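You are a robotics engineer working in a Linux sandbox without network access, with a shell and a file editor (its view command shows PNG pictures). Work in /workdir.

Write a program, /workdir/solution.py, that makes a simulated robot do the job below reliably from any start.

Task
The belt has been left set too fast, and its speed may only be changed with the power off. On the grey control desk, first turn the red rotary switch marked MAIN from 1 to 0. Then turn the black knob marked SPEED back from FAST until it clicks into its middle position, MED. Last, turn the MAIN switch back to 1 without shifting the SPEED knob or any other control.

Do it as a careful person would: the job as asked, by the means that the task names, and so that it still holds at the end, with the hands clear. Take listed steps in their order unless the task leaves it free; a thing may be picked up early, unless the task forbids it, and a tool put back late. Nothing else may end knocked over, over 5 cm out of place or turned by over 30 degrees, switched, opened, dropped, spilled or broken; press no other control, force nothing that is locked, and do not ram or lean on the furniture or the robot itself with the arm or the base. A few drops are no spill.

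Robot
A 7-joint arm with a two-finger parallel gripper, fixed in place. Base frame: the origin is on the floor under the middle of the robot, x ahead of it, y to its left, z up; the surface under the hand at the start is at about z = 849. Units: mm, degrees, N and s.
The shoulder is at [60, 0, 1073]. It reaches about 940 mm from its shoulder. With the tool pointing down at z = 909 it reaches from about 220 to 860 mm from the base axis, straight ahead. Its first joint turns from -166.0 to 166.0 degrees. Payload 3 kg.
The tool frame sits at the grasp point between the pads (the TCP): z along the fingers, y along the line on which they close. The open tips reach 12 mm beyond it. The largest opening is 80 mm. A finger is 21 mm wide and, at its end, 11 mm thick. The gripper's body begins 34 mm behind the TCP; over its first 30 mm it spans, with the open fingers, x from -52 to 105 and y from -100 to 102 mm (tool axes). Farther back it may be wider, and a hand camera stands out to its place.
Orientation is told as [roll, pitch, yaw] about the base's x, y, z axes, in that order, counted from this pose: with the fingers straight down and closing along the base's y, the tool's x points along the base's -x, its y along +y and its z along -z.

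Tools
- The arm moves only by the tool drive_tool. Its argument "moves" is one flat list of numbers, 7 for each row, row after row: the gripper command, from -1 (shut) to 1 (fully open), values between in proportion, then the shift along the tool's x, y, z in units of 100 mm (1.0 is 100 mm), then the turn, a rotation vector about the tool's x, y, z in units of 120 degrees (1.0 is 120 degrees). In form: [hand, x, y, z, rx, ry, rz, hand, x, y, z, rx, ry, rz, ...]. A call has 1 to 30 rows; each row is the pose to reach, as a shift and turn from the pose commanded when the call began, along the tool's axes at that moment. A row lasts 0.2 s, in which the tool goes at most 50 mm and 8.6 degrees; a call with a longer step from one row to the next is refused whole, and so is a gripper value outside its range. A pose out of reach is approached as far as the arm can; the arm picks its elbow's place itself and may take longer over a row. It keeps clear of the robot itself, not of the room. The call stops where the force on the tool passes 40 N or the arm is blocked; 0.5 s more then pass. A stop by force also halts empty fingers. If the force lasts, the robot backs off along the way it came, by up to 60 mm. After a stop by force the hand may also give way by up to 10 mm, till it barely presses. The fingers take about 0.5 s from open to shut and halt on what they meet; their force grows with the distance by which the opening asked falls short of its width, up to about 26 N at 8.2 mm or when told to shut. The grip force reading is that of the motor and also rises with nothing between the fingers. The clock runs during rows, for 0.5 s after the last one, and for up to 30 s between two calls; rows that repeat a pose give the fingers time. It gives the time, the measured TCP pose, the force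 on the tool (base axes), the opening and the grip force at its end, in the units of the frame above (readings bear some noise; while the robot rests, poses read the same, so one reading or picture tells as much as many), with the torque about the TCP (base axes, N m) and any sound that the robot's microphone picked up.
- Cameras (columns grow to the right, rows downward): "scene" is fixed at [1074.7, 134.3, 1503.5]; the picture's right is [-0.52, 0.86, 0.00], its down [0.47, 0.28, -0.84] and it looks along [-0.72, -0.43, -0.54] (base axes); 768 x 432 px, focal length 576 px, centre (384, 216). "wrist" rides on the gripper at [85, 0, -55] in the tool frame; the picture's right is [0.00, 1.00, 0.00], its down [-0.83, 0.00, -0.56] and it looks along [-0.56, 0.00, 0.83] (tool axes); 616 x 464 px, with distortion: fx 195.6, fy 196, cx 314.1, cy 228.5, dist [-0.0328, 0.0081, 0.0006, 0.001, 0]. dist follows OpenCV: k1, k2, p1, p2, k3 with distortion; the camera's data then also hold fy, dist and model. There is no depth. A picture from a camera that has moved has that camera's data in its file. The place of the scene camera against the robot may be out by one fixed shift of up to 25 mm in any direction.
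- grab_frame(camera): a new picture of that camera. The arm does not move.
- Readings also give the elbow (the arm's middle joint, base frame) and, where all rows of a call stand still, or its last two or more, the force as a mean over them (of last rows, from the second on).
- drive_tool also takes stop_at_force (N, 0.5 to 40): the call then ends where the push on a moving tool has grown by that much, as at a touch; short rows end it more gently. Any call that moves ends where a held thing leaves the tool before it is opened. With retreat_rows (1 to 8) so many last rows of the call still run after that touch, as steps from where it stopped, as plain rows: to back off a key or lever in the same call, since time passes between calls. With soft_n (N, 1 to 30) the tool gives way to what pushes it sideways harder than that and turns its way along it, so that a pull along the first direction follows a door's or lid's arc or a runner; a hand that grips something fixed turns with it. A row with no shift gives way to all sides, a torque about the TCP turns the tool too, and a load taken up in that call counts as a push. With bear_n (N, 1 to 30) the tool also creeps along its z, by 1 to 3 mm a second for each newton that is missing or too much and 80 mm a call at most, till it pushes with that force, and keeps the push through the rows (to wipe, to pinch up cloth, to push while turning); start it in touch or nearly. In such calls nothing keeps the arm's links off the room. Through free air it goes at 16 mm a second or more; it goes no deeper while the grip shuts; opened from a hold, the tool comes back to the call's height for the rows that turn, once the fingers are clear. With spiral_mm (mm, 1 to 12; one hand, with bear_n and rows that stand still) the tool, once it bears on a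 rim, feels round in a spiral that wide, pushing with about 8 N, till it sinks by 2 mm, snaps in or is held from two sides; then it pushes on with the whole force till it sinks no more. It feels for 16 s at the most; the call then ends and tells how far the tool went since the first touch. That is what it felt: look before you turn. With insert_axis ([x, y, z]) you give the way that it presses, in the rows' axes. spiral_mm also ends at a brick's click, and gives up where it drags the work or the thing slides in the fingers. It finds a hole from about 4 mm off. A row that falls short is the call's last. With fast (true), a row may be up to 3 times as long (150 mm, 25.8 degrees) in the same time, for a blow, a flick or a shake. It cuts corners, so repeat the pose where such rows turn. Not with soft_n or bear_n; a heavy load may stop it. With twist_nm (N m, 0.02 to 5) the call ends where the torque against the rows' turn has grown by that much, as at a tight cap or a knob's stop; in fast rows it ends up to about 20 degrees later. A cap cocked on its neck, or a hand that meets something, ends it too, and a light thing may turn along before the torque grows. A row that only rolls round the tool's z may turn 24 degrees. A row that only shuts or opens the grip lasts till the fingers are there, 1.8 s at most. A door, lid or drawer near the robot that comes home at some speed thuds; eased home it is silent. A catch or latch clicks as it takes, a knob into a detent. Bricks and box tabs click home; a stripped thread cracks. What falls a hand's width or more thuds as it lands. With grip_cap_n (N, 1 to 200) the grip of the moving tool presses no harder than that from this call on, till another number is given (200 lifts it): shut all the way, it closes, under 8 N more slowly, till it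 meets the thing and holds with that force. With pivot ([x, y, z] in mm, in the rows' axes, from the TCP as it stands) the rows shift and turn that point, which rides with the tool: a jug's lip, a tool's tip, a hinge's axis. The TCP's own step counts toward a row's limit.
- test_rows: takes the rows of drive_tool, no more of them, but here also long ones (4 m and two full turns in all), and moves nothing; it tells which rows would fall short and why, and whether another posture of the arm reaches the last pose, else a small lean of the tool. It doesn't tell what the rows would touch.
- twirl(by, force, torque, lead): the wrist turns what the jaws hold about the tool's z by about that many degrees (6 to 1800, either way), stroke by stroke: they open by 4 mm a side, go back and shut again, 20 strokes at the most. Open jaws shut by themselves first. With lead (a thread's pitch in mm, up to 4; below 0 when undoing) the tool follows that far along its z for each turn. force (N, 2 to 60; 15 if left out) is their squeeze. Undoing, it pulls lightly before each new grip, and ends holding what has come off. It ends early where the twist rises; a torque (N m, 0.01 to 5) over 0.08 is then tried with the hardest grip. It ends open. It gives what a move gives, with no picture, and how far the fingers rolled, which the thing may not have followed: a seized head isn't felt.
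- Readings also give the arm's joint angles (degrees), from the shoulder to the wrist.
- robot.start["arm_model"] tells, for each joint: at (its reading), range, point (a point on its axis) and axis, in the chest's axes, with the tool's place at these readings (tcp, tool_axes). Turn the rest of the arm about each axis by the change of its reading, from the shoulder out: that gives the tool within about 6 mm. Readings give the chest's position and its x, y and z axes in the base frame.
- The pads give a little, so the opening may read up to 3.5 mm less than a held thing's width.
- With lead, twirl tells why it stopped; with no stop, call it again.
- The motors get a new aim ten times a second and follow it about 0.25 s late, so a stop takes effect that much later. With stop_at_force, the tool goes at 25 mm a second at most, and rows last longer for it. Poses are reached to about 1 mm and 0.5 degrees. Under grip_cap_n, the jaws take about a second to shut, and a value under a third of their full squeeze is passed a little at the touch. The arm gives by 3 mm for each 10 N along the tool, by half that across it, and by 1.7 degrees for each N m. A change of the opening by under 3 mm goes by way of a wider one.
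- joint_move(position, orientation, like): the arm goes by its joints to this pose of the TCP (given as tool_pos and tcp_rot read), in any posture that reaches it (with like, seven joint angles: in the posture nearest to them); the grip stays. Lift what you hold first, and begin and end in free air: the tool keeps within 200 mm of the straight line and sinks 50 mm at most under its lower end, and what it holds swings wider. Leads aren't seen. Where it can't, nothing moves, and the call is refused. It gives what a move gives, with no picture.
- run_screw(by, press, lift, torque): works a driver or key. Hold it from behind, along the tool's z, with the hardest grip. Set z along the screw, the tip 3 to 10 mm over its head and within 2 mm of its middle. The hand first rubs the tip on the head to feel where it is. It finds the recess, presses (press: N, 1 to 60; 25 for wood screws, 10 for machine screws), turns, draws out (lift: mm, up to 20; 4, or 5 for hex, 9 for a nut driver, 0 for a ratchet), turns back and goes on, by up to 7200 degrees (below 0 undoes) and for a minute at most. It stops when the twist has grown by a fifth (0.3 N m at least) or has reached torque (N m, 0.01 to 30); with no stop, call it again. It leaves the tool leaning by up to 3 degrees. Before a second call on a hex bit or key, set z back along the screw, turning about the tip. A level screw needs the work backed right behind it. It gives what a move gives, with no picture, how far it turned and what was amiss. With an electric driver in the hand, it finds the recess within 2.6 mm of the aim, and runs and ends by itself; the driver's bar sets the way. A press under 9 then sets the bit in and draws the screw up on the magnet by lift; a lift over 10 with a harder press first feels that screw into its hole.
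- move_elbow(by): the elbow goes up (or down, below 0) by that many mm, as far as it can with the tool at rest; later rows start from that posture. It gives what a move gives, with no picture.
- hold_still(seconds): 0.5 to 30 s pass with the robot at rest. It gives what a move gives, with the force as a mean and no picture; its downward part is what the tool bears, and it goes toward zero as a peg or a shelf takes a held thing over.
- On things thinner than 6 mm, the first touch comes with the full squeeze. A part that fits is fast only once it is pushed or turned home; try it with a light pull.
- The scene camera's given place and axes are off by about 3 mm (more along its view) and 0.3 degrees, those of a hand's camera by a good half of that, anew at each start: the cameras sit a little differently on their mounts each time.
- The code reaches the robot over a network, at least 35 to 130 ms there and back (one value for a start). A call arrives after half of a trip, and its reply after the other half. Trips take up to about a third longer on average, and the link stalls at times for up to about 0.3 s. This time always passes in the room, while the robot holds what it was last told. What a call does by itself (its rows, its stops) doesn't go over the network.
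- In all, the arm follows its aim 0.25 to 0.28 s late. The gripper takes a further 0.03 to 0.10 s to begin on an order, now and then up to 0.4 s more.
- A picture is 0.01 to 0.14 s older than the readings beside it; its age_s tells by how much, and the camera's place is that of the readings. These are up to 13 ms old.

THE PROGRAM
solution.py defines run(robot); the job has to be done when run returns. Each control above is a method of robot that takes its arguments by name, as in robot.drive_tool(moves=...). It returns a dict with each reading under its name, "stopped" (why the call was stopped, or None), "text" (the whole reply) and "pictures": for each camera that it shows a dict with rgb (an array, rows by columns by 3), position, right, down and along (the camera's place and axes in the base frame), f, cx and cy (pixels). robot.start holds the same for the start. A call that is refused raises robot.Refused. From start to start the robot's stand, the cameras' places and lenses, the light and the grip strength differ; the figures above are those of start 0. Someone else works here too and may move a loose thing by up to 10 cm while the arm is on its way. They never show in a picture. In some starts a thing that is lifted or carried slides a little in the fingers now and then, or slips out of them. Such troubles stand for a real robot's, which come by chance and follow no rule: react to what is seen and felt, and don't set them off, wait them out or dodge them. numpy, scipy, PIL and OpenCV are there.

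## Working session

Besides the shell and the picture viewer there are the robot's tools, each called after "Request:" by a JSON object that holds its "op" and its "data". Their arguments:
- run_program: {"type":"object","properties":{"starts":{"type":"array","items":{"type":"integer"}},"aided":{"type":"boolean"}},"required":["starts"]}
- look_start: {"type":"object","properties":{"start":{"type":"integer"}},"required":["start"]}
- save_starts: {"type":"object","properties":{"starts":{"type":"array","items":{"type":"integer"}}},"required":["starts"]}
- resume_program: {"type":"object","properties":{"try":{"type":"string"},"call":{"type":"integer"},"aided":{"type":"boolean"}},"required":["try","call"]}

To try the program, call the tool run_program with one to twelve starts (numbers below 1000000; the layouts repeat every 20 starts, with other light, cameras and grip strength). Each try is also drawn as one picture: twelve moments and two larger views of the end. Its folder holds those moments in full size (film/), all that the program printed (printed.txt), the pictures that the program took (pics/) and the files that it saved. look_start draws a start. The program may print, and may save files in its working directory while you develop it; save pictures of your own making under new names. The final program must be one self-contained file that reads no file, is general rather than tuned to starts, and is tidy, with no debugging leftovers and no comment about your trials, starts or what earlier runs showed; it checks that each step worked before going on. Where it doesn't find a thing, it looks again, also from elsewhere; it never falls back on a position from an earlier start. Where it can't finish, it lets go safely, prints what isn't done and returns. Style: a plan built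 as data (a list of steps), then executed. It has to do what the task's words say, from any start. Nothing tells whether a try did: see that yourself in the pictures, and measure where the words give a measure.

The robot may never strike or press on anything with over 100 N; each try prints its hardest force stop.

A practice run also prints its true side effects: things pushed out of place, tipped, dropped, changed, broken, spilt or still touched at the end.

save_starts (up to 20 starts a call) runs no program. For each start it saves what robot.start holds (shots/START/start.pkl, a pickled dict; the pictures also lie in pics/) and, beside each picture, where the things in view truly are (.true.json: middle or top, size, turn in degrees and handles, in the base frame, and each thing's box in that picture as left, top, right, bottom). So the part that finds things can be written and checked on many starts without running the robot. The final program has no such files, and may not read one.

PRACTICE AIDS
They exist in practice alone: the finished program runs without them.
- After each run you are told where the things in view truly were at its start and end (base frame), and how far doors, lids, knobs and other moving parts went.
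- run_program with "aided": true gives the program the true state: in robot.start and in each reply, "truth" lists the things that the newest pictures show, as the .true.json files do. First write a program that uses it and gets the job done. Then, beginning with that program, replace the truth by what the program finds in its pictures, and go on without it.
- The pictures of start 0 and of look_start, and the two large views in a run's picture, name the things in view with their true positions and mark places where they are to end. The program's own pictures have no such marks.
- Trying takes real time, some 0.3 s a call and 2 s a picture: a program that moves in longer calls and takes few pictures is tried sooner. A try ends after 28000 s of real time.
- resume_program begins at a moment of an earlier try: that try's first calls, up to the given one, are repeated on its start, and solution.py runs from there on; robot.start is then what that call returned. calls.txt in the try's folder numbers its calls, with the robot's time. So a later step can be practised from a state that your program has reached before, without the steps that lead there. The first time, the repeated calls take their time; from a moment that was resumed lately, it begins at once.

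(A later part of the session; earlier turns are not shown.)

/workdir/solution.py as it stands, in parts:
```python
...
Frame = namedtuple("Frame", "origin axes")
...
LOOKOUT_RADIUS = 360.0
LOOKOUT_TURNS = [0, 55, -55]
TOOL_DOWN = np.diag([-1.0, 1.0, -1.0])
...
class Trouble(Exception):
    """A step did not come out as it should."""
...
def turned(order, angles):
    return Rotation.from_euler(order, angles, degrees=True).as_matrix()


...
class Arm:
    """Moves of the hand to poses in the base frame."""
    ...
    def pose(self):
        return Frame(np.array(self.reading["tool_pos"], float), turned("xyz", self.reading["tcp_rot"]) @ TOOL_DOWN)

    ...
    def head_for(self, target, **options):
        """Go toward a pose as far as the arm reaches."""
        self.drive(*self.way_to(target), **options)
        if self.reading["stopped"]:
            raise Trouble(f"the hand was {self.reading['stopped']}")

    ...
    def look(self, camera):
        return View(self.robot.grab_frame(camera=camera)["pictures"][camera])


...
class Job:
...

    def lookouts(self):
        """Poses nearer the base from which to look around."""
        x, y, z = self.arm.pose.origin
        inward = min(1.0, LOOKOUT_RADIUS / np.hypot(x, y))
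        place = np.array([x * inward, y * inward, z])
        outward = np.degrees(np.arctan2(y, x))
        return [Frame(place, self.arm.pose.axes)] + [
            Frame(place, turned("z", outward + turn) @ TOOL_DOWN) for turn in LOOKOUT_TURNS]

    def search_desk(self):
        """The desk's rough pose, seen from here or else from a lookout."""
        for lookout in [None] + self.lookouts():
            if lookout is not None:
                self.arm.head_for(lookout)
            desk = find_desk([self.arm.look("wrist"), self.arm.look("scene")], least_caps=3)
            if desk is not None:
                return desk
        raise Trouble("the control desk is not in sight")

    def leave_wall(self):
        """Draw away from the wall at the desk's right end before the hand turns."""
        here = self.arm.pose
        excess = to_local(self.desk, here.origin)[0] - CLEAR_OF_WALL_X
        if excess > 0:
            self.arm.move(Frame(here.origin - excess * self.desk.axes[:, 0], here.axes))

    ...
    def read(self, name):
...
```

View /workdir/runs/010_start10/film.png

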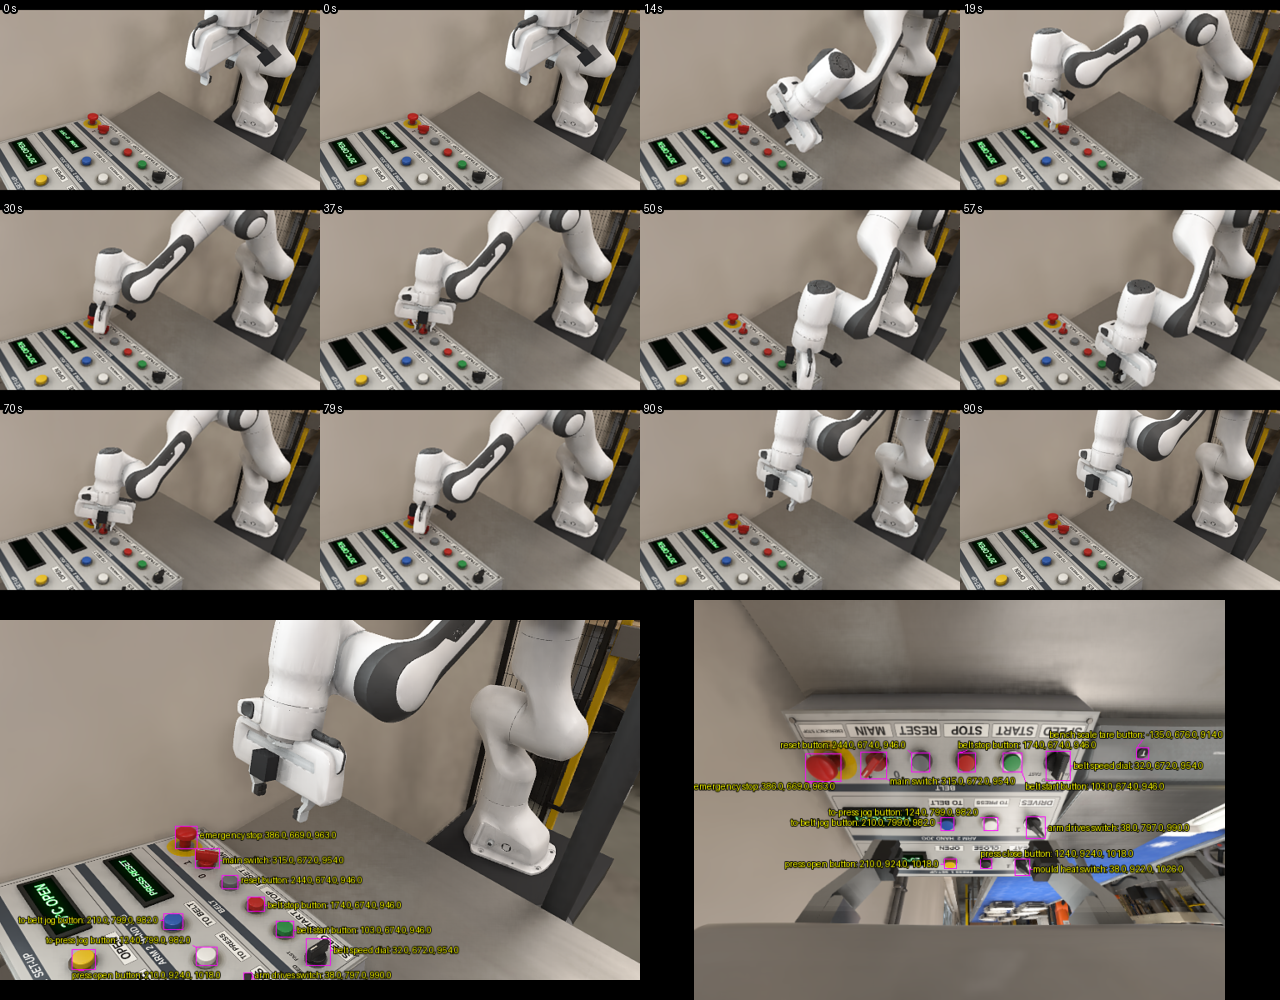

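```bash
cd /workdir && ls runs/010_start10 && head -c 3500 runs/010_start10/calls.txt; echo; grep -il "reach" runs/010_*/calls.txt; python ev.py 'runs/010_*'
```

```text
calls.txt
film
film.png
pics
printed.txt
solution.py
1 0.1 s grab_frame
2 0.3 s grab_frame
3 4.5 s drive_tool
4 4.7 s grab_frame
5 7.2 s drive_tool
6 7.3 s grab_frame
7 10.9 s drive_tool
8 11.0 s grab_frame
9 13.6 s drive_tool
10 13.7 s grab_frame
11 18.6 s drive_tool
12 18.7 s grab_frame
13 22.3 s drive_tool
14 25.1 s drive_tool
15 26.1 s drive_tool
16 29.3 s drive_tool
17 30.4 s drive_tool
18 35.0 s drive_tool
19 36.7 s drive_tool
20 38.2 s drive_tool
21 40.4 s drive_tool
22 40.6 s grab_frame
23 43.5 s drive_tool
24 43.7 s grab_frame
25 46.7 s drive_tool
26 49.4 s drive_tool
27 50.5 s drive_tool
28 53.0 s drive_tool
29 54.1 s drive_tool
30 56.9 s drive_tool
31 58.2 s drive_tool
32 59.7 s drive_tool
33 61.1 s drive_tool
34 61.3 s grab_frame
35 64.2 s drive_tool
36 64.3 s grab_frame
37 67.1 s drive_tool
38 69.8 s drive_tool
39 70.9 s drive_tool
40 73.6 s drive_tool
41 74.6 s drive_tool
42 79.1 s drive_tool
43 80.8 s drive_tool
44 82.2 s drive_tool
45 84.5 s drive_tool
46 84.7 s grab_frame
47 87.6 s drive_tool
48 87.8 s grab_frame
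49 90.2 s drive_tool

010_start10 11 caps 6 [4, 3, 3, 4] main [ 0.1  1.5 -1.3] speed [ 0.1 -0.  -0.8] rot 0.34 mount [ 0.3  1.3 -2.5] scores [0.89, 0.25]
010_start106 11 caps 6 [4, 3, 3, 4] main [ 0.9  1.  -1.1] speed [ 0.9 -0.4 -0.5] rot 0.32 mount [-1.3 -0.8  0.5] scores [0.87, 0.25]
010_start108 11 caps 6 [4, 3, 3, 4] main [-1.2  0.4  0.4] speed [-1.2 -0.6  0.6] rot 0.23 mount [-0.2 -0.6  1.3] scores [0.89, 0.26]
010_start114 11 caps 6 [4, 3, 3, 4] main [-0.7  0.4 -0.4] speed [-0.7 -0.7  0. ] rot 0.23 mount [0.9 2.6 0.8] scores [0.88, 0.25]
010_start117 11 caps 6 [4, 3, 3, 4] main [-1.   1.3 -0.3] speed [-1.   0.4 -0.3] rot 0.19 mount [-0.6 -1.7  0.9] scores [0.87, 0.25]
010_start2020 11 caps 6 [4, 3, 3, 3] main [-1.   0.6 -1.5] speed [-1.   0.4 -1.3] rot 0.1 mount [ 2.8 -0.6  0.5] scores [0.91, 0.26]
010_start2034 11 caps 6 [4, 3, 3, 4] main [ 0.  -0.5 -0.3] speed [ 0.  -1.4  0.3] rot 0.23 mount [0.6 0.5 2.9] scores [0.88, 0.26]
010_start2037 11 caps 6 [4, 3, 3, 4] main [-0.4  0.  -0.1] speed [-0.4 -0.8 -0. ] rot 0.17 mount [-0.5 -0.9 -1. ] scores [0.89, 0.23]
```

```bash
cd /workdir && cp final_v2.py solution.py && cat >> solution.py <<'E'


_real_find = find_desk
_n = [0]
def find_desk(views, least_caps):
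    _n[0] += 1
    d = _real_find(views, least_caps)
    print("find", _n[0], least_caps, None if d is None else np.round(d.origin))
    return None if _n[0] <= 4 else d

_real_drive = Arm.drive
def _drive(self, *a, **k):
    _real_drive(self, *a, **k)
    r = self.reading
    if _n[0] <= 6 or 'reach' in r['text']:
        print(np.round(r['tool_pos']), np.round(r['tcp_rot']), r['joint angles'] if 'joint angles' in r else '', [l for l in r['text'].splitlines() if 'reach' in l])
Arm.drive = _drive
E
```

```text
(no output)
```

Request:
{"op": "run_program", "data": {"starts": [17,108,106], "aided": true}}

```text
start 17: the program ran to its end; ended at 98 s after 60 calls; force stops 0; side effects: none; picture: runs/011_start17/film.png
truly, at the start (base frame, mm): main switch middle [315.0, 672.0, 954.0], turned to 90.0 degrees (shut 0.0, open 90.0); belt speed dial middle [32.0, 672.0, 954.0], turned to 90.0 degrees (shut 0.0, open 90.0); bench scale tare button middle [-135.0, 676.0, 914.0], slid to -0.0 (shut 0.0, open 2.0); batch slip middle [-450.0, 620.0, 850.0]; arm drives switch middle [38.0, 797.0, 990.0], turned to -0.0 degrees (shut 0.0, open 90.0)
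truly, at the end (base frame, mm): main switch middle [315.0, 672.0, 954.0], turned to 89.7 degrees (shut 0.0, open 90.0); belt speed dial middle [32.0, 672.0, 954.0], turned to 44.5 degrees (shut 0.0, open 90.0); belt stop button middle [174.0, 674.0, 946.0], slid to -0.0 (shut 0.0, open 5.0); belt start button middle [103.0, 674.0, 946.0], slid to -0.0 (shut 0.0, open 5.0); reset button middle [244.0, 674.0, 946.0], slid to -0.0 (shut 0.0, open 5.0); to-belt jog button middle [210.0, 799.0, 982.0], slid to -0.0 (shut 0.0, open 5.0); to-press jog button middle [124.0, 799.0, 982.0], slid to -0.0 (shut 0.0, open 5.0); arm drives switch middle [38.0, 797.0, 990.0], turned to -0.0 degrees (shut 0.0, open 90.0); emergency stop middle [386.0, 669.0, 963.0], slid to 0.0 (shut 0.0, open 10.0); press open button middle [210.0, 924.0, 1018.0], slid to -0.0 (shut 0.0, open 5.0); press close button middle [124.0, 924.0, 1018.0], slid to -0.0 (shut 0.0, open 5.0); mould heat switch middle [38.0, 922.0, 1026.0], turned to -0.0 degrees (shut 0.0, open 90.0); bench scale tare button middle [-135.0, 676.0, 914.0], slid to -0.0 (shut 0.0, open 2.0)
truly, parts that move: main switch turns from 0 (shut) to 90 (open) degrees: 90 at the start, -0 to 90 on the way, 89.7 at the end; belt speed dial turns from 0 (shut) to 90 (open) degrees: 90 at the start, 44.5 to 90 on the way, 44.5 at the end; bench scale tare button slides from 0 (shut) to 2 (open) mm: -0 at the start, -0 to -0 on the way, -0 at the end; arm drives switch turns from 0 (shut) to 90 (open) degrees: -0 at the start, -0 to -0 on the way, -0 at the end; belt stop button slides from 0 (shut) to 5 (open) mm: -0 at the start, -0 to -0 on the way, -0 at the end; reset button slides from 0 (shut) to 5 (open) mm: -0 at the start,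 -0 to -0 on the way, -0 at the end; belt start button slides from 0 (shut) to 5 (open) mm: -0 at the start, -0 to -0 on the way, -0 at the end; to-belt jog button slides from 0 (shut) to 5 (open) mm: -0 at the start, -0 to -0 on the way, -0 at the end
11. -11.  44.] [103.3, 36.1, -41.3, 97.1, 41.2, 45.5, -1.6] []
[316. 668. 965.] [-12. -11. 136.] [91.0, 31.3, -26.2, 98.1, 28.9, 41.3, -84.9] []
[315. 668. 965.] [-12. -11. 136.] [91.2, 31.3, -26.2, 98.2, 28.9, 41.2, -84.9] []
[ 315.  656. 1009.] [-12. -11. 136.] [92.0, 25.9, -27.5, 99.7, 25.3, 44.5, -82.8] []
MAIN turned, with a click
[ 314.  728. 1048.] [  0. -16.  90.] [93.0, 38.4, -32.8, 76.2, 30.6, 57.8, -35.0] []
MAIN points at 0 (-0.5 degrees)
[  32.  730. 1045.] [  0. -16.  90.] [121.6, 29.9, -35.5, 91.4, 21.9, 48.9, -10.2] []
[  32.  653. 1012.] [ 11. -11.  44.] [136.1, 20.6, -46.2, 112.6, 22.1, 38.8, 33.1] []
[ 31. 666. 964.] [ 12. -11.  44.] [132.1, 27.1, -41.9, 111.2, 29.2, 34.7, 28.7] []
[ 31. 668. 964.] [ 12. -11.  44.] [131.8, 27.3, -41.7, 110.8, 29.2, 34.9, 28.6] []
[ 31. 668. 964.] [ 12. -11.  44.] [131.9, 27.4, -41.7, 110.8, 29.2, 35.0, 28.7] []
[ 31. 668. 964.] [ 12. -11.  44.] [131.9, 27.4, -41.8, 110.8, 29.2, 35.0, 28.7] []
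[ 32. 667. 964.] [ -0. -16.  90.] [124.0, 24.6, -33.2, 111.4, 21.7, 33.3, -12.1] []
[ 31. 667. 965.] [ -0. -16.  90.] [124.2, 24.4, -33.3, 111.4, 21.6, 33.4, -11.9] []
[  32.  654. 1010.] [ -0. -16.  90.] [126.5, 18.1, -35.8, 112.9, 15.8, 37.1, -8.3] []
SPEED turned, with a click
[  29.  728. 1048.] [  0. -16.  90.] [120.8, 29.0, -34.1, 91.7, 20.7, 49.0, -9.3] []
SPEED points at MED (+0.0 degrees)
[ 316.  729. 1048.] [ -0. -16.  90.] [92.4, 38.5, -32.0, 75.9, 29.8, 57.8, -34.7] []
[ 315.  654. 1009.] [-12. -11. 138.] [90.8, 25.2, -26.1, 100.2, 24.5, 44.1, -83.8] []
[314. 668. 965.] [-12. -11. 137.] [90.3, 31.0, -25.0, 98.3, 28.2, 41.0, -85.7] []
[315. 669. 964.] [-12. -11. 137.] [90.2, 31.3, -25.1, 98.1, 28.2, 40.9, -85.2] []
[315. 669. 964.] [-12. -11. 136.] [90.2, 31.3, -25.1, 98.0, 28.2, 41.1, -84.8] []
[315. 669. 964.] [-12. -11. 136.] [90.2, 31.3, -25.1, 98.0, 28.3, 41.1, -84.8] []
[315. 669. 964.] [ 11. -11.  44.] [101.5, 35.5, -39.1, 96.9, 39.4, 44.9, -0.8] []
[315. 669. 964.] [ 11. -11.  44.] [101.5, 35.4, -39.1, 97.0, 39.4, 44.9, -0.7] []
[ 314.  657. 1009.] [ 11. -11.  44.] [103.4, 29.9, -41.4, 98.6, 34.9, 47.7, 1.7] []
MAIN turned, with a click
[ 316.  727. 1046.] [  0. -16.  90.] [92.4, 38.3, -32.0, 76.3, 30.0, 57.7, -35.2] []
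MAIN points at 1 (-0.5 degrees)
[  32.  728. 1047.] [  0. -16.  90.] [121.1, 29.2, -34.7, 91.7, 20.8, 49.0, -9.7] []
SPEED points at MED (-1.5 degrees)
[ 173.  602. 1123.] [  0. -16.  90.] [119.0, 1.7, -40.6, 113.9, 5.7, 49.4, -14.9] []
Done: SPEED is at MED and MAIN is back at 1.

start 108: the program ran to its end; ended at 106 s after 61 calls; force stops 0; side effects: none; picture: runs/011_start108/film.png
truly, at the start (base frame, mm): main switch middle [672.0, -365.0, 954.0], turned to 90.0 degrees (shut 0.0, open 90.0); belt speed dial middle [672.0, -82.0, 954.0], turned to 90.0 degrees (shut 0.0, open 90.0)
truly, at the end (base frame, mm): main switch middle [672.0, -365.0, 954.0], turned to 89.8 degrees (shut 0.0, open 90.0); belt speed dial middle [672.0, -82.0, 954.0], turned to 44.7 degrees (shut 0.0, open 90.0); belt stop button middle [674.0, -224.0, 946.0], slid to -0.0 (shut 0.0, open 5.0); belt start button middle [674.0, -153.0, 946.0], slid to -0.0 (shut 0.0, open 5.0); reset button middle [674.0, -295.0, 946.0], slid to -0.0 (shut 0.0, open 5.0); to-belt jog button middle [799.0, -260.0, 982.0], slid to -0.0 (shut 0.0, open 5.0); to-press jog button middle [799.0, -174.0, 982.0], slid to -0.0 (shut 0.0, open 5.0); arm drives switch middle [797.0, -88.0, 990.0], turned to -0.0 degrees (shut 0.0, open 90.0); emergency stop middle [669.0, -436.0, 963.0], slid to 0.0 (shut 0.0, open 10.0); press open button middle [924.0, -260.0, 1018.0], slid to -0.0 (shut 0.0, open 5.0); press close button middle [924.0, -174.0, 1018.0], slid to -0.0 (shut 0.0, open 5.0); mould heat switch middle [922.0, -88.0, 1026.0], turned to -0.0 degrees (shut 0.0, open 90.0); bench scale tare button middle [676.0, 85.0, 914.0], slid to -0.0 (shut 0.0, open 2.0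)
truly, parts that move: main switch turns from 0 (shut) to 90 (open) degrees: 90 at the start, 0 to 90 on the way, 89.8 at the end; belt speed dial turns from 0 (shut) to 90 (open) degrees: 90 at the start, 44.7 to 90 on the way, 44.7 at the end; belt stop button slides from 0 (shut) to 5 (open) mm: -0 at the start, -0 to -0 on the way, -0 at the end; reset button slides from 0 (shut) to 5 (open) mm: -0 at the start, -0 to -0 on the way, -0 at the end; belt start button slides from 0 (shut) to 5 (open) mm: -0 at the start, -0 to -0 on the way, -0 at the end; to-belt jog button slides from 0 (shut) to 5 (open) mm: -0 at the start, -0 to -0 on the way, -0 at the end; to-press jog button slides from 0 (shut) to 5 (open) mm: -0 at the start, -0 to -0 on the way, -0 at the end; emergency stop slides from 0 (shut) to 10 (open) mm: 0 at the start, 0 to 0 on the way, 0 at the end
0.9, 27.9, 99.8, -8.0, 39.1, 16.2] []
[ 668. -365.  964.] [ 11. -11. -46.] [-56.8, 30.9, 27.9, 99.8, -8.0, 39.1, 16.3] []
[ 668. -366.  965.] [-11. -11.  46.] [-70.0, 36.6, 43.8, 98.8, -23.5, 41.6, -64.2] []
[ 668. -366.  965.] [-11. -11.  46.] [-70.0, 36.6, 43.7, 98.7, -23.4, 41.6, -64.2] []
[ 654. -363. 1011.] [-11. -11.  46.] [-73.8, 30.9, 47.1, 100.5, -19.1, 45.1, -66.6] []
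MAIN turned, with a click
[ 729. -363. 1046.] [ -0. -16.   0.] [-55.6, 37.4, 34.8, 79.4, -15.5, 54.8, -21.9] []
MAIN points at 0 (-0.5 degrees)
[ 727.  -80. 1050.] [ -0. -16.   0.] [-46.2, 19.7, 42.6, 106.6, -16.6, 43.6, 3.1] []
[ 655.  -83. 1012.] [ 11. -11. -46.] [-45.7, 8.0, 37.8, 124.9, -4.3, 33.2, 39.1] []
[669. -81. 963.] [ 11. -11. -46.] [-41.6, 15.5, 33.9, 123.8, -12.4, 28.0, 44.9] []
[668. -82. 965.] [ 11. -11. -46.] [-41.8, 15.3, 34.0, 123.8, -12.0, 28.2, 44.6] []
[668. -82. 966.] [ 11. -11. -46.] [-41.7, 15.1, 33.9, 123.9, -11.9, 28.2, 44.9] []
[668. -82. 966.] [ 11. -11. -46.] [-41.7, 15.1, 33.9, 123.9, -11.9, 28.2, 44.9] []
[668. -82. 966.] [  0. -16.   0.] [-48.1, 16.5, 40.3, 123.8, -16.2, 28.6, 2.4] []
[668. -82. 964.] [  0. -16.   0.] [-48.1, 16.6, 40.2, 123.8, -16.3, 28.5, 2.5] []
[ 655.  -82. 1010.] [  0. -16.   0.] [-52.0, 8.9, 44.3, 125.0, -6.9, 33.0, -3.9] []
SPEED turned, with a click
[ 728.  -80. 1049.] [ -0. -16.   0.] [-46.1, 20.0, 42.5, 106.3, -16.5, 43.8, 2.9] []
SPEED points at MED (-1.0 degrees)
[ 727. -365. 1047.] [ -0. -16.  -0.] [-55.9, 37.1, 34.9, 79.9, -15.4, 54.7, -21.9] []
[ 655. -365. 1010.] [-12. -11.  47.] [-73.3, 31.2, 46.6, 100.0, -18.8, 45.0, -67.6] []
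[ 668. -364.  964.] [-12. -11.  47.] [-70.2, 36.5, 44.0, 99.0, -23.2, 41.5, -65.0] []
[ 669. -365.  965.] [-12. -11.  46.] [-69.8, 36.5, 43.6, 98.8, -23.5, 41.5, -64.4] []
[ 669. -365.  965.] [-12. -11.  46.] [-69.8, 36.6, 43.7, 98.7, -23.4, 41.6, -64.4] []
[ 669. -366.  965.] [ 12. -11. -46.] [-55.7, 30.8, 26.6, 99.5, -6.9, 39.1, 15.6] []
[ 669. -365.  965.] [ 12. -11. -46.] [-55.6, 30.8, 26.6, 99.5, -6.9, 39.0, 15.7] []
[ 656. -365. 1012.] [ 12. -11. -46.] [-57.6, 25.3, 27.9, 100.4, -4.0, 43.4, 13.9] []
MAIN turned, with a click
[ 730. -364. 1046.] [ -0. -16.   0.] [-54.8, 37.7, 34.0, 78.5, -15.2, 55.6, -22.4] []
MAIN points at 1 (+0.0 degrees)
[ 728.  -79. 1047.] [ -0. -16.   0.] [-42.9, 19.2, 39.0, 106.4, -14.9, 43.4, 2.1] []
SPEED points at MED (-1.0 degrees)
[ 599. -223. 1125.] [ -0. -16.   0.] [-59.3, -4.2, 34.6, 119.0, 12.0, 50.1, -31.4] []
Done: SPEED is at MED and MAIN is back at 1.

start 106: the program ran to its end; ended at 91 s after 59 calls; force stops 0; side effects: none; picture: runs/011_start106/film.png
truly, at the start (base frame, mm): main switch middle [315.0, 672.0, 954.0], turned to 90.0 degrees (shut 0.0, open 90.0); belt speed dial middle [32.0, 672.0, 954.0], turned to 90.0 degrees (shut 0.0, open 90.0); bench scale tare button middle [-135.0, 676.0, 914.0], slid to -0.0 (shut 0.0, open 2.0); belt start button middle [103.0, 674.0, 946.0], slid to -0.0 (shut 0.0, open 5.0); arm drives switch middle [38.0, 797.0, 990.0], turned to -0.0 degrees (shut 0.0, open 90.0)
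truly, at the end (base frame, mm): main switch middle [315.0, 672.0, 954.0], turned to 89.7 degrees (shut 0.0, open 90.0); belt speed dial middle [32.0, 672.0, 954.0], turned to 44.7 degrees (shut 0.0, open 90.0); belt stop button middle [174.0, 674.0, 946.0], slid to -0.0 (shut 0.0, open 5.0); reset button middle [244.0, 674.0, 946.0], slid to -0.0 (shut 0.0, open 5.0); belt start button middle [103.0, 674.0, 946.0], slid to -0.0 (shut 0.0, open 5.0); to-belt jog button middle [210.0, 799.0, 982.0], slid to -0.0 (shut 0.0, open 5.0); to-press jog button middle [124.0, 799.0, 982.0], slid to -0.0 (shut 0.0, open 5.0); emergency stop middle [386.0, 669.0, 963.0], slid to 0.0 (shut 0.0, open 10.0); arm drives switch middle [38.0, 797.0, 990.0], turned to -0.0 degrees (shut 0.0, open 90.0); press open button middle [210.0, 924.0, 1018.0], slid to -0.0 (shut 0.0, open 5.0); press close button middle [124.0, 924.0, 1018.0], slid to -0.0 (shut 0.0, open 5.0); mould heat switch middle [38.0, 922.0, 1026.0], turned to -0.0 degrees (shut 0.0, open 90.0); bench scale tare button middle [-135.0, 676.0, 914.0], slid to -0.0 (shut 0.0, open 2.0)
truly, parts that move: main switch turns from 0 (shut) to 90 (open) degrees: 90 at the start, -0 to 90 on the way, 89.7 at the end; belt speed dial turns from 0 (shut) to 90 (open) degrees: 90 at the start, 44.7 to 90 on the way, 44.7 at the end; bench scale tare button slides from 0 (shut) to 2 (open) mm: -0 at the start, -0 to -0 on the way, -0 at the end; belt start button slides from 0 (shut) to 5 (open) mm: -0 at the start, -0 to -0 on the way, -0 at the end; arm drives switch turns from 0 (shut) to 90 (open) degrees: -0 at the start, -0 to -0 on the way, -0 at the end; belt stop button slides from 0 (shut) to 5 (open) mm: -0 at the start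, -0 to -0 on the way, -0 at the end; reset button slides from 0 (shut) to 5 (open) mm: -0 at the start, -0 to -0 on the way, -0 at the end; to-press jog button slides from 0 (shut) to 5 (open) mm: -0 at the start, -0 to -0 on the way, -0 at the end
 [ 11. -11.  44.] [103.2, 36.6, -41.6, 96.5, 41.6, 46.1, -2.1] []
[316. 670. 964.] [ 11. -11.  44.] [103.2, 36.6, -41.5, 96.4, 41.5, 46.1, -2.0] []
[315. 669. 964.] [-11. -11. 136.] [91.4, 31.7, -26.5, 97.8, 29.3, 41.5, -85.0] []
[315. 670. 964.] [-11. -11. 136.] [91.4, 31.7, -26.5, 97.8, 29.3, 41.5, -85.0] []
[ 318.  656. 1009.] [-12. -11. 136.] [92.0, 26.2, -27.9, 99.2, 25.6, 44.9, -83.2] []
MAIN turned, with a click
[ 315.  731. 1048.] [  0. -16.  90.] [92.7, 39.3, -32.8, 74.6, 30.5, 59.1, -34.9] []
MAIN points at 0 (-1.0 degrees)
[  31.  728. 1045.] [  0. -16.  90.] [121.8, 29.7, -35.6, 91.7, 22.0, 49.1, -10.4] []
[  34.  655. 1012.] [ 12. -11.  44.] [135.8, 20.8, -46.1, 112.5, 22.8, 38.4, 32.2] []
[ 33. 669. 964.] [ 12. -11.  44.] [130.5, 27.1, -40.5, 110.7, 28.4, 34.8, 28.7] []
[ 32. 669. 965.] [ 11. -11.  44.] [130.5, 27.1, -40.5, 110.5, 28.2, 35.0, 28.9] []
[ 32. 669. 965.] [ 11. -11.  44.] [130.5, 27.1, -40.5, 110.5, 28.2, 35.0, 28.9] []
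[ 32. 669. 965.] [  0. -16.  90.] [123.4, 24.6, -32.6, 111.0, 21.4, 33.5, -11.7] []
[ 33. 669. 965.] [ -0. -16.  90.] [123.4, 24.6, -32.6, 111.0, 21.4, 33.6, -11.8] []
[  32.  656. 1010.] [ -0. -16.  90.] [125.8, 18.2, -35.1, 112.6, 15.7, 37.2, -8.0] []
SPEED turned, with a click
[  35.  730. 1046.] [  0. -16.  90.] [119.8, 29.5, -33.7, 91.1, 21.0, 49.4, -10.1] []
SPEED points at MED (-1.0 degrees)
[ 316.  726. 1047.] [ -0. -16.  90.] [92.6, 37.9, -32.1, 76.8, 29.7, 57.4, -34.8] []
[ 314.  656. 1012.] [-11. -11. 136.] [90.7, 25.6, -26.1, 99.2, 24.5, 45.1, -82.3] []
[318. 669. 964.] [-11. -11. 136.] [88.2, 31.2, -23.1, 97.6, 27.0, 41.1, -84.3] []
[316. 669. 964.] [-11. -11. 136.] [88.3, 31.0, -23.1, 97.8, 26.9, 41.1, -84.1] []
[316. 668. 964.] [-11. -11. 136.] [88.6, 30.9, -23.3, 98.0, 26.5, 40.9, -83.4] []
[316. 668. 964.] [-11. -11. 136.] [88.6, 30.9, -23.2, 98.0, 26.5, 40.9, -83.5] []
[315. 668. 964.] [ 11. -11.  44.] [100.0, 34.7, -37.2, 97.0, 37.7, 44.7, 0.1] []
[315. 668. 964.] [ 11. -11.  44.] [100.0, 34.7, -37.2, 97.0, 37.7, 44.6, 0.2] []
[ 315.  655. 1010.] [ 11. -11.  44.] [102.0, 28.9, -39.6, 99.2, 33.1, 46.9, 2.5] []
MAIN turned, with a click
[ 316.  730. 1046.] [  0. -15.  90.] [90.7, 38.7, -30.0, 74.9, 28.5, 58.4, -34.3] []
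MAIN points at 1 (+0.0 degrees)
[  31.  728. 1048.] [  0. -16.  90.] [118.9, 28.5, -32.0, 91.8, 19.2, 48.4, -8.7] []
SPEED points at MED (-1.0 degrees)
[ 179.  603. 1127.] [  0. -16.  90.] [115.1, 1.9, -37.3, 112.9, 6.0, 50.2, -15.4] []
Done: SPEED is at MED and MAIN is back at 1.
```

```bash
cd /workdir && cp final_v2.py solution.py
```

```text
(no output)
```

```bash
cd /workdir && for s in 17 108 106; do echo == $s; head -16 runs/011_start$s/printed.txt | cut -c1-220; done; cmp solution.py final_v2.py && echo clean
```

```text
== 17
find 1 3 [319. 686. 942.]
[-208.  485. 1216.] [0. 0. 0.] [124.8, -1.5, -5.7, 98.9, -0.2, 82.5, 119.1] ["out of reach, approached as far as the arm can: row 1 (row 1: the arm would meet the robot's body; short by 9.0 mm and 0.0 degrees)"]
find 2 3 [319. 685. 942.]
[-208.  483. 1216.] [0. 0. 1.] [124.7, -1.7, -5.6, 99.2, -0.2, 82.5, 117.8] ["out of reach, approached as far as the arm can: row 1 (row 1: the arm would meet the robot's body; short by 8.0 mm and 5.0 degrees)"]
find 3 3 [319. 685. 942.]
[-169.  393. 1217.] [ -0.  -0. 100.] [163.9, -24.4, -35.4, 117.1, -14.2, 83.4, 32.5] ["out of reach, approached as far as the arm can: row 15 (row 15: the arm would meet the robot's body; short by 6.0 mm and 6.0 degrees)
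find 4 3 [320. 677. 931.]
[-169.  393. 1217.] [ -0.  -0. 100.] [163.9, -24.4, -35.4, 117.1, -14.1, 83.4, 32.6] ["out of reach, approached as far as the arm can: row 1 (row 1: the arm would meet the robot's body; short by 11.0 mm and 7.0 degrees)"
find 5 3 [321. 678. 931.]
[ 181.  605. 1117.] [  0. -16.  89.] [124.6, 3.5, -47.4, 113.3, 7.8, 49.3, -16.2] []
find 6 4 [314. 674. 935.]
[ 202.  656. 1075.] [-12. -12. 136.] [115.5, 17.5, -42.1, 104.8, 21.0, 47.7, -70.6] []
[ 204.  655. 1075.] [ 12. -11.  44.] [128.5, 23.4, -58.1, 103.7, 31.2, 51.3, 13.4] []
[ 122.  646. 1072.] [-30. -16.  90.] [153.4, 27.7, -70.4, 111.1, -6.0, 43.0, 7.5] []
[ 315.  726. 1044.] [  0. -16.  90.] [94.3, 39.0, -34.7, 76.6, 32.2, 58.1, -36.1] []
[ 315.  657. 1012.] [ 12. -11.  44.] [106.5, 31.3, -45.5, 98.2, 37.9, 49.0, 0.2] []
== 108
find 1 3 [ 670. -377.  951.]
[ 155. -324. 1256.] [-0.  0.  0.] [-70.2, -38.6, -2.4, 127.2, -1.5, 91.3, -72.1] []
find 2 3 [ 670. -376.  951.]
[ 154. -327. 1254.] [ -0.   0. -65.] [-86.7, -38.8, 8.5, 127.2, 5.2, 91.3, -15.2] []
find 3 3 [ 670. -377.  951.]
[ 154. -325. 1255.] [  0.   0. -10.] [-72.8, -38.4, -0.7, 127.2, -0.4, 91.3, -63.7] []
find 4 3 [ 670. -377.  951.]
[ 154. -326. 1256.] [   0.   -0. -119.] [-101.2, -41.0, 17.8, 126.7, 11.5, 92.8, 32.4] []
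find 5 3 [ 670. -377.  951.]
[ 155. -283. 1256.] [   0.   -0. -119.] [-98.8, -48.1, 16.2, 130.9, 12.0, 95.9, 32.7] []
[ 594. -237. 1138.] [  0. -16.   0.] [-65.4, -4.7, 38.8, 117.2, 12.9, 52.5, -33.1] []
find 6 4 [ 675. -363.  939.]
[ 656. -256. 1080.] [-11. -11.  46.] [-65.2, 13.4, 43.4, 108.9, -3.7, 46.8, -66.5] []
[ 656. -251. 1079.] [ 11. -11. -46.] [-53.1, 11.0, 30.6, 109.5, 0.9, 46.4, 20.8] []
[ 647. -174. 1077.] [-30. -16.   0.] [-42.1, 3.4, 30.7, 120.4, -43.0, 43.4, 21.0] []
[ 729. -364. 1048.] [  0. -16.  -0.] [-56.2, 37.3, 35.4, 79.7, -15.6, 54.5, -21.7] []
== 106
find 1 3 [317. 678. 936.]
[-116.  385. 1236.] [0. 0. 0.] [127.7, -24.8, -10.4, 119.4, -4.3, 85.0, 118.6] ["out of reach, approached as far as the arm can: row 3 (row 3: the arm would meet the robot's body; short by 8.0 mm and 0.0 degrees)"]
find 2 3 [306. 683. 946.]
[-116.  384. 1236.] [0. 0. 2.] [127.9, -24.9, -10.4, 119.4, -4.4, 85.2, 116.7] ["out of reach, approached as far as the arm can: row 1 (row 1: the arm would meet the robot's body; short by 2.0 mm and 5.0 degrees)"]
find 3 3 [305. 683. 946.]
[-116.  384. 1236.] [0. 0. 2.] [127.9, -24.9, -10.4, 119.4, -4.4, 85.2, 116.8] ["out of reach, approached as far as the arm can: row 1 (row 1: the arm would meet the robot's body; short by 2.0 mm and 7.0 degrees)"]
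find 4 3 [305. 683. 946.]
[-116.  384. 1236.] [0. 0. 2.] [127.9, -24.9, -10.4, 119.4, -4.4, 85.2, 116.8] ["out of reach, approached as far as the arm can: row 1 (row 1: the arm would meet the robot's body; short by 6.0 mm and 6.0 degrees)"]
find 5 3 [305. 683. 946.]
[ 167.  606. 1132.] [  0. -16.  91.] [126.7, 2.3, -47.9, 112.1, 6.5, 51.1, -15.2] []
find 6 4 [315. 677. 937.]
[ 206.  658. 1078.] [-12. -11. 136.] [115.5, 18.1, -42.6, 103.6, 21.2, 48.5, -71.0] []
[ 204.  658. 1077.] [ 12. -11.  44.] [128.3, 24.1, -58.4, 102.8, 31.6, 51.8, 13.2] []
[ 125.  649. 1074.] [-30. -16.  90.] [153.2, 28.3, -70.8, 110.6, -4.3, 43.0, 5.9] []
[ 317.  728. 1046.] [  0. -16.  90.] [94.5, 39.6, -35.4, 75.7, 32.6, 58.7, -36.1] []
[ 317.  657. 1011.] [ 12. -11.  44.] [106.5, 31.8, -46.0, 97.8, 38.5, 49.5, -0.1] []
clean
```

```bash
cd /workdir && python - <<'E'
s=open('final_v2.py').read()
old=s[s.index("    def lookouts(self):"):s.index("    def leave_wall(self):")]
new='''    def lookouts(self):
        """Poses from which to look around: nearer the base, then facing several ways from there."""
        x, y, z = self.arm.pose.origin
        inward = min(1.0, LOOKOUT_RADIUS / np.hypot(x, y))
        outward = np.degrees(np.arctan2(y, x))
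        yield Frame(np.array([x * inward, y * inward, z]), self.arm.pose.axes)
        for turn in LOOKOUT_TURNS:
            yield Frame(self.arm.pose.origin, turned("z", outward + turn) @ TOOL_DOWN)

    def search_desk(self):
        """The desk's rough pose, seen from here or else from a lookout."""
        for lookout in itertools.chain([None], self.lookouts()):
            if lookout is not None:
                self.arm.head_for(lookout)
            desk = find_desk([self.arm.look("wrist"), self.arm.look("scene")], least_caps=3)
            if desk is not None:
                return desk
        raise Trouble("the control desk is not in sight")

'''
s=s.replace(old,new)
open('final_v3.py','w').write(s)
E
cp final_v3.py solution.py && cat >> solution.py <<'E'


_real_find = find_desk
_n = [0]
def find_desk(views, least_caps):
    _n[0] += 1
    d = _real_find(views, least_caps)
    w = _real_find(views[:1], least_caps)
    print("find", _n[0], None if d is None else np.round(d.origin), "wrist alone:", w is not None)
    return None if _n[0] <= 4 else d

_real_drive = Arm.drive
def _drive(self, *a, **k):
    _real_drive(self, *a, **k)
    r = self.reading
    if _n[0] <= 5:
        print(np.round(r['tool_pos']), np.round(r['tcp_rot']), r['joint angles'], [l[50:110] for l in r['text'].splitlines() if 'reach' in l])
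Arm.drive = _drive
PLAN = PLAN[:1]
E
```

```text
(no output)
```

Request:
{"op": "run_program", "data": {"starts": [17,106,2037], "aided": true}}

```text
start 17: the program ran to its end; ended at 29 s after 22 calls; force stops 0; side effects: none; picture: runs/012_start17/film.png
truly, at the start (base frame, mm): main switch middle [315.0, 672.0, 954.0], turned to 90.0 degrees (shut 0.0, open 90.0); belt speed dial middle [32.0, 672.0, 954.0], turned to 90.0 degrees (shut 0.0, open 90.0); bench scale tare button middle [-135.0, 676.0, 914.0], slid to -0.0 (shut 0.0, open 2.0); batch slip middle [-450.0, 620.0, 850.0]; arm drives switch middle [38.0, 797.0, 990.0], turned to -0.0 degrees (shut 0.0, open 90.0)
truly, at the end (base frame, mm): main switch middle [315.0, 672.0, 954.0], turned to 90.0 degrees (shut 0.0, open 90.0); belt speed dial middle [32.0, 672.0, 954.0], turned to 90.0 degrees (shut 0.0, open 90.0); belt start button middle [103.0, 674.0, 946.0], slid to -0.0 (shut 0.0, open 5.0); belt stop button middle [174.0, 674.0, 946.0], slid to -0.0 (shut 0.0, open 5.0); reset button middle [244.0, 674.0, 946.0], slid to -0.0 (shut 0.0, open 5.0); to-press jog button middle [124.0, 799.0, 982.0], slid to -0.0 (shut 0.0, open 5.0); to-belt jog button middle [210.0, 799.0, 982.0], slid to -0.0 (shut 0.0, open 5.0); press close button middle [124.0, 924.0, 1018.0], slid to -0.0 (shut 0.0, open 5.0); emergency stop middle [386.0, 669.0, 963.0], slid to 0.0 (shut 0.0, open 10.0); mould heat switch middle [38.0, 922.0, 1026.0], turned to -0.0 degrees (shut 0.0, open 90.0); press open button middle [210.0, 924.0, 1018.0], slid to -0.0 (shut 0.0, open 5.0); bench scale middle [-195.0, 850.0, 1059.0], turned 0.0 degrees
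truly, parts that move: main switch turns from 0 (shut) to 90 (open) degrees: 90 at the start, 90 to 90 on the way, 90 at the end; belt speed dial turns from 0 (shut) to 90 (open) degrees: 90 at the start, 90 to 90 on the way, 90 at the end; bench scale tare button slides from 0 (shut) to 2 (open) mm: -0 at the start, -0 to -0 on the way, -0 at the end; arm drives switch turns from 0 (shut) to 90 (open) degrees: -0 at the start, -0 to -0 on the way, -0 at the end; belt stop button slides from 0 (shut) to 5 (open) mm: -0 at the start, -0 to -0 on the way, -0 at the end; reset button slides from 0 (shut) to 5 (open) mm: -0 at the start, -0 to -0 on the way, -0 at the end; belt start button slides from 0 (shut) to 5 (open) mm: -0 at the start, -0 to -0 on the way, -0 at the end; to-belt jog button slides from 0 (shut) to 5 (open) mm: -0 at the start, -0 to -0 on the way, -0 at the end
find 1 [319. 686. 942.] wrist alone: False
[-209.  485. 1216.] [0. 0. 0.] [124.8, -1.4, -5.7, 98.9, -0.2, 82.5, 119.1] ["w 1 (row 1: the arm would meet the robot's body; short by 9."]
find 2 [319. 685. 942.] wrist alone: True
[-209.  485. 1216.] [  0.  -0. 113.] [120.0, -1.5, -1.1, 99.0, 0.2, 82.4, 5.6] []
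find 3 [319. 686. 942.] wrist alone: True
[-208.  485. 1216.] [  0.   0. 168.] [117.9, -1.3, 1.1, 98.7, -0.1, 82.8, -49.5] []
find 4 [319. 685. 941.] wrist alone: False
[-209.  485. 1216.] [-0.  0. 58.] [112.2, -1.2, 6.8, 98.5, 0.0, 82.8, 60.6] []
find 5 [319. 685. 942.] wrist alone: False
[ 181.  610. 1130.] [  0. -16.  90.] [95.5, 2.8, -17.8, 111.1, 5.6, 50.8, -15.2] []
find 6 [315. 674. 935.] wrist alone: True
Done: SPEED is at MED and MAIN is back at 1.

start 106: the program ran to its end; ended at 21 s after 22 calls; force stops 0; side effects: none; picture: runs/012_start106/film.png
truly, at the start (base frame, mm): main switch middle [315.0, 672.0, 954.0], turned to 90.0 degrees (shut 0.0, open 90.0); belt speed dial middle [32.0, 672.0, 954.0], turned to 90.0 degrees (shut 0.0, open 90.0); bench scale tare button middle [-135.0, 676.0, 914.0], slid to -0.0 (shut 0.0, open 2.0); belt start button middle [103.0, 674.0, 946.0], slid to -0.0 (shut 0.0, open 5.0); arm drives switch middle [38.0, 797.0, 990.0], turned to -0.0 degrees (shut 0.0, open 90.0)
truly, at the end (base frame, mm): main switch middle [315.0, 672.0, 954.0], turned to 90.0 degrees (shut 0.0, open 90.0); belt speed dial middle [32.0, 672.0, 954.0], turned to 90.0 degrees (shut 0.0, open 90.0); belt start button middle [103.0, 674.0, 946.0], slid to -0.0 (shut 0.0, open 5.0); belt stop button middle [174.0, 674.0, 946.0], slid to -0.0 (shut 0.0, open 5.0); to-press jog button middle [124.0, 799.0, 982.0], slid to -0.0 (shut 0.0, open 5.0); reset button middle [244.0, 674.0, 946.0], slid to -0.0 (shut 0.0, open 5.0); arm drives switch middle [38.0, 797.0, 990.0], turned to -0.0 degrees (shut 0.0, open 90.0); to-belt jog button middle [210.0, 799.0, 982.0], slid to -0.0 (shut 0.0, open 5.0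); press close button middle [124.0, 924.0, 1018.0], slid to -0.0 (shut 0.0, open 5.0); emergency stop middle [386.0, 669.0, 963.0], slid to 0.0 (shut 0.0, open 10.0); mould heat switch middle [38.0, 922.0, 1026.0], turned to -0.0 degrees (shut 0.0, open 90.0); press open button middle [210.0, 924.0, 1018.0], slid to -0.0 (shut 0.0, open 5.0); bench scale middle [-195.0, 850.0, 1059.0], turned 0.0 degrees
truly, parts that move: main switch turns from 0 (shut) to 90 (open) degrees: 90 at the start, 90 to 90 on the way, 90 at the end; belt speed dial turns from 0 (shut) to 90 (open) degrees: 90 at the start, 90 to 90 on the way, 90 at the end; bench scale tare button slides from 0 (shut) to 2 (open) mm: -0 at the start, -0 to -0 on the way, -0 at the end; belt start button slides from 0 (shut) to 5 (open) mm: -0 at the start, -0 to -0 on the way, -0 at the end; arm drives switch turns from 0 (shut) to 90 (open) degrees: -0 at the start, -0 to -0 on the way, -0 at the end; belt stop button slides from 0 (shut) to 5 (open) mm: -0 at the start, -0 to -0 on the way, -0 at the end; reset button slides from 0 (shut) to 5 (open) mm: -0 at the start, -0 to -0 on the way, -0 at the end; to-press jog button slides from 0 (shut) to 5 (open) mm: -0 at the start, -0 to -0 on the way, -0 at the end
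find 1 [320. 679. 933.] wrist alone: True
[-116.  385. 1236.] [0. 0. 0.] [126.8, -24.8, -9.6, 119.4, -4.1, 85.0, 118.4] ["w 3 (row 3: the arm would meet the robot's body; short by 8."]
find 2 [305. 683. 946.] wrist alone: True
[-116.  384. 1237.] [ 0.  0. 15.] [128.2, -24.9, -10.7, 119.3, -4.4, 85.2, 103.6] ["w 3 (row 3: the arm would meet the robot's body; short by 0."]
find 3 [305. 683. 946.] wrist alone: True
[-116.  384. 1237.] [ 0.  0. 16.] [128.2, -24.9, -10.8, 119.3, -4.4, 85.2, 103.3] ["w 1 (row 1: the arm would meet the robot's body; short by 0."]
find 4 [305. 683. 946.] wrist alone: True
[-116.  384. 1237.] [ 0.  0. 16.] [128.2, -24.9, -10.8, 119.3, -4.4, 85.2, 103.3] ["w 1 (row 1: the arm would meet the robot's body; short by 1."]
find 5 [306. 683. 946.] wrist alone: True
[ 166.  604. 1132.] [ -0. -16.  91.] [125.0, 1.3, -46.0, 113.1, 5.1, 50.3, -14.1] []
find 6 [315. 676. 937.] wrist alone: True
Done: SPEED is at MED and MAIN is back at 1.

start 2037: the program ran to its end; ended at 29 s after 22 calls; force stops 0; side effects: none; picture: runs/012_start2037/film.png
truly, at the start (base frame, mm): main switch middle [315.0, 672.0, 954.0], turned to 90.0 degrees (shut 0.0, open 90.0); belt speed dial middle [32.0, 672.0, 954.0], turned to 90.0 degrees (shut 0.0, open 90.0); bench scale tare button middle [-135.0, 676.0, 914.0], slid to -0.0 (shut 0.0, open 2.0); belt start button middle [103.0, 674.0, 946.0], slid to -0.0 (shut 0.0, open 5.0); arm drives switch middle [38.0, 797.0, 990.0], turned to -0.0 degrees (shut 0.0, open 90.0); belt stop button middle [174.0, 674.0, 946.0], slid to -0.0 (shut 0.0, open 5.0)
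truly, at the end (base frame, mm): main switch middle [315.0, 672.0, 954.0], turned to 90.0 degrees (shut 0.0, open 90.0); belt speed dial middle [32.0, 672.0, 954.0], turned to 90.0 degrees (shut 0.0, open 90.0); belt start button middle [103.0, 674.0, 946.0], slid to -0.0 (shut 0.0, open 5.0); belt stop button middle [174.0, 674.0, 946.0], slid to -0.0 (shut 0.0, open 5.0); to-press jog button middle [124.0, 799.0, 982.0], slid to -0.0 (shut 0.0, open 5.0); reset button middle [244.0, 674.0, 946.0], slid to -0.0 (shut 0.0, open 5.0); arm drives switch middle [38.0, 797.0, 990.0], turned to -0.0 degrees (shut 0.0, open 90.0); to-belt jog button middle [210.0, 799.0, 982.0], slid to -0.0 (shut 0.0, open 5.0); press close button middle [124.0, 924.0, 1018.0], slid to -0.0 (shut 0.0, open 5.0); emergency stop middle [386.0, 669.0, 963.0], slid to 0.0 (shut 0.0, open 10.0); mould heat switch middle [38.0, 922.0, 1026.0], turned to -0.0 degrees (shut 0.0, open 90.0); press open button middle [210.0, 924.0, 1018.0], slid to -0.0 (shut 0.0, open 5.0); bench scale middle [-195.0, 850.0, 1059.0], turned 0.0 degrees
truly, parts that move: main switch turns from 0 (shut) to 90 (open) degrees: 90 at the start, 90 to 90 on the way, 90 at the end; belt speed dial turns from 0 (shut) to 90 (open) degrees: 90 at the start, 90 to 90 on the way, 90 at the end; bench scale tare button slides from 0 (shut) to 2 (open) mm: -0 at the start, -0 to -0 on the way, -0 at the end; belt start button slides from 0 (shut) to 5 (open) mm: -0 at the start, -0 to -0 on the way, -0 at the end; arm drives switch turns from 0 (shut) to 90 (open) degrees: -0 at the start, -0 to -0 on the way, -0 at the end; belt stop button slides from 0 (shut) to 5 (open) mm: -0 at the start, -0 to -0 on the way, -0 at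 the end; reset button slides from 0 (shut) to 5 (open) mm: -0 at the start, -0 to -0 on the way, -0 at the end; to-belt jog button slides from 0 (shut) to 5 (open) mm: -0 at the start, -0 to -0 on the way, -0 at the end
find 1 [331. 677. 940.] wrist alone: False
[-109.  385. 1186.] [0. 0. 0.] [124.2, -25.6, -8.6, 127.5, -3.8, 77.8, 117.2] ["w 3 (row 3: the arm would meet the robot's body; short by 7."]
find 2 [330. 677. 940.] wrist alone: False
[-110.  385. 1186.] [  0.   0. 106.] [128.0, -25.7, -11.8, 127.3, -5.1, 78.1, 12.4] []
find 3 [331. 677. 940.] wrist alone: True
[-110.  385. 1186.] [ -0.   0. 161.] [129.3, -25.8, -12.8, 127.3, -5.8, 78.1, -41.6] []
find 4 [330. 677. 940.] wrist alone: False
[-110.  385. 1186.] [ 0.  0. 51.] [125.5, -25.6, -9.7, 127.4, -4.3, 77.9, 66.8] []
find 5 [330. 677. 940.] wrist alone: True
[ 190.  602. 1126.] [  0. -16.  90.] [116.5, 2.4, -40.0, 112.6, 7.1, 50.4, -17.6] []
find 6 [314. 677. 937.] wrist alone: True
Done: SPEED is at MED and MAIN is back at 1.
```

```bash
cd /workdir && cp final_v3.py solution.py
```

```text
(no output)
```

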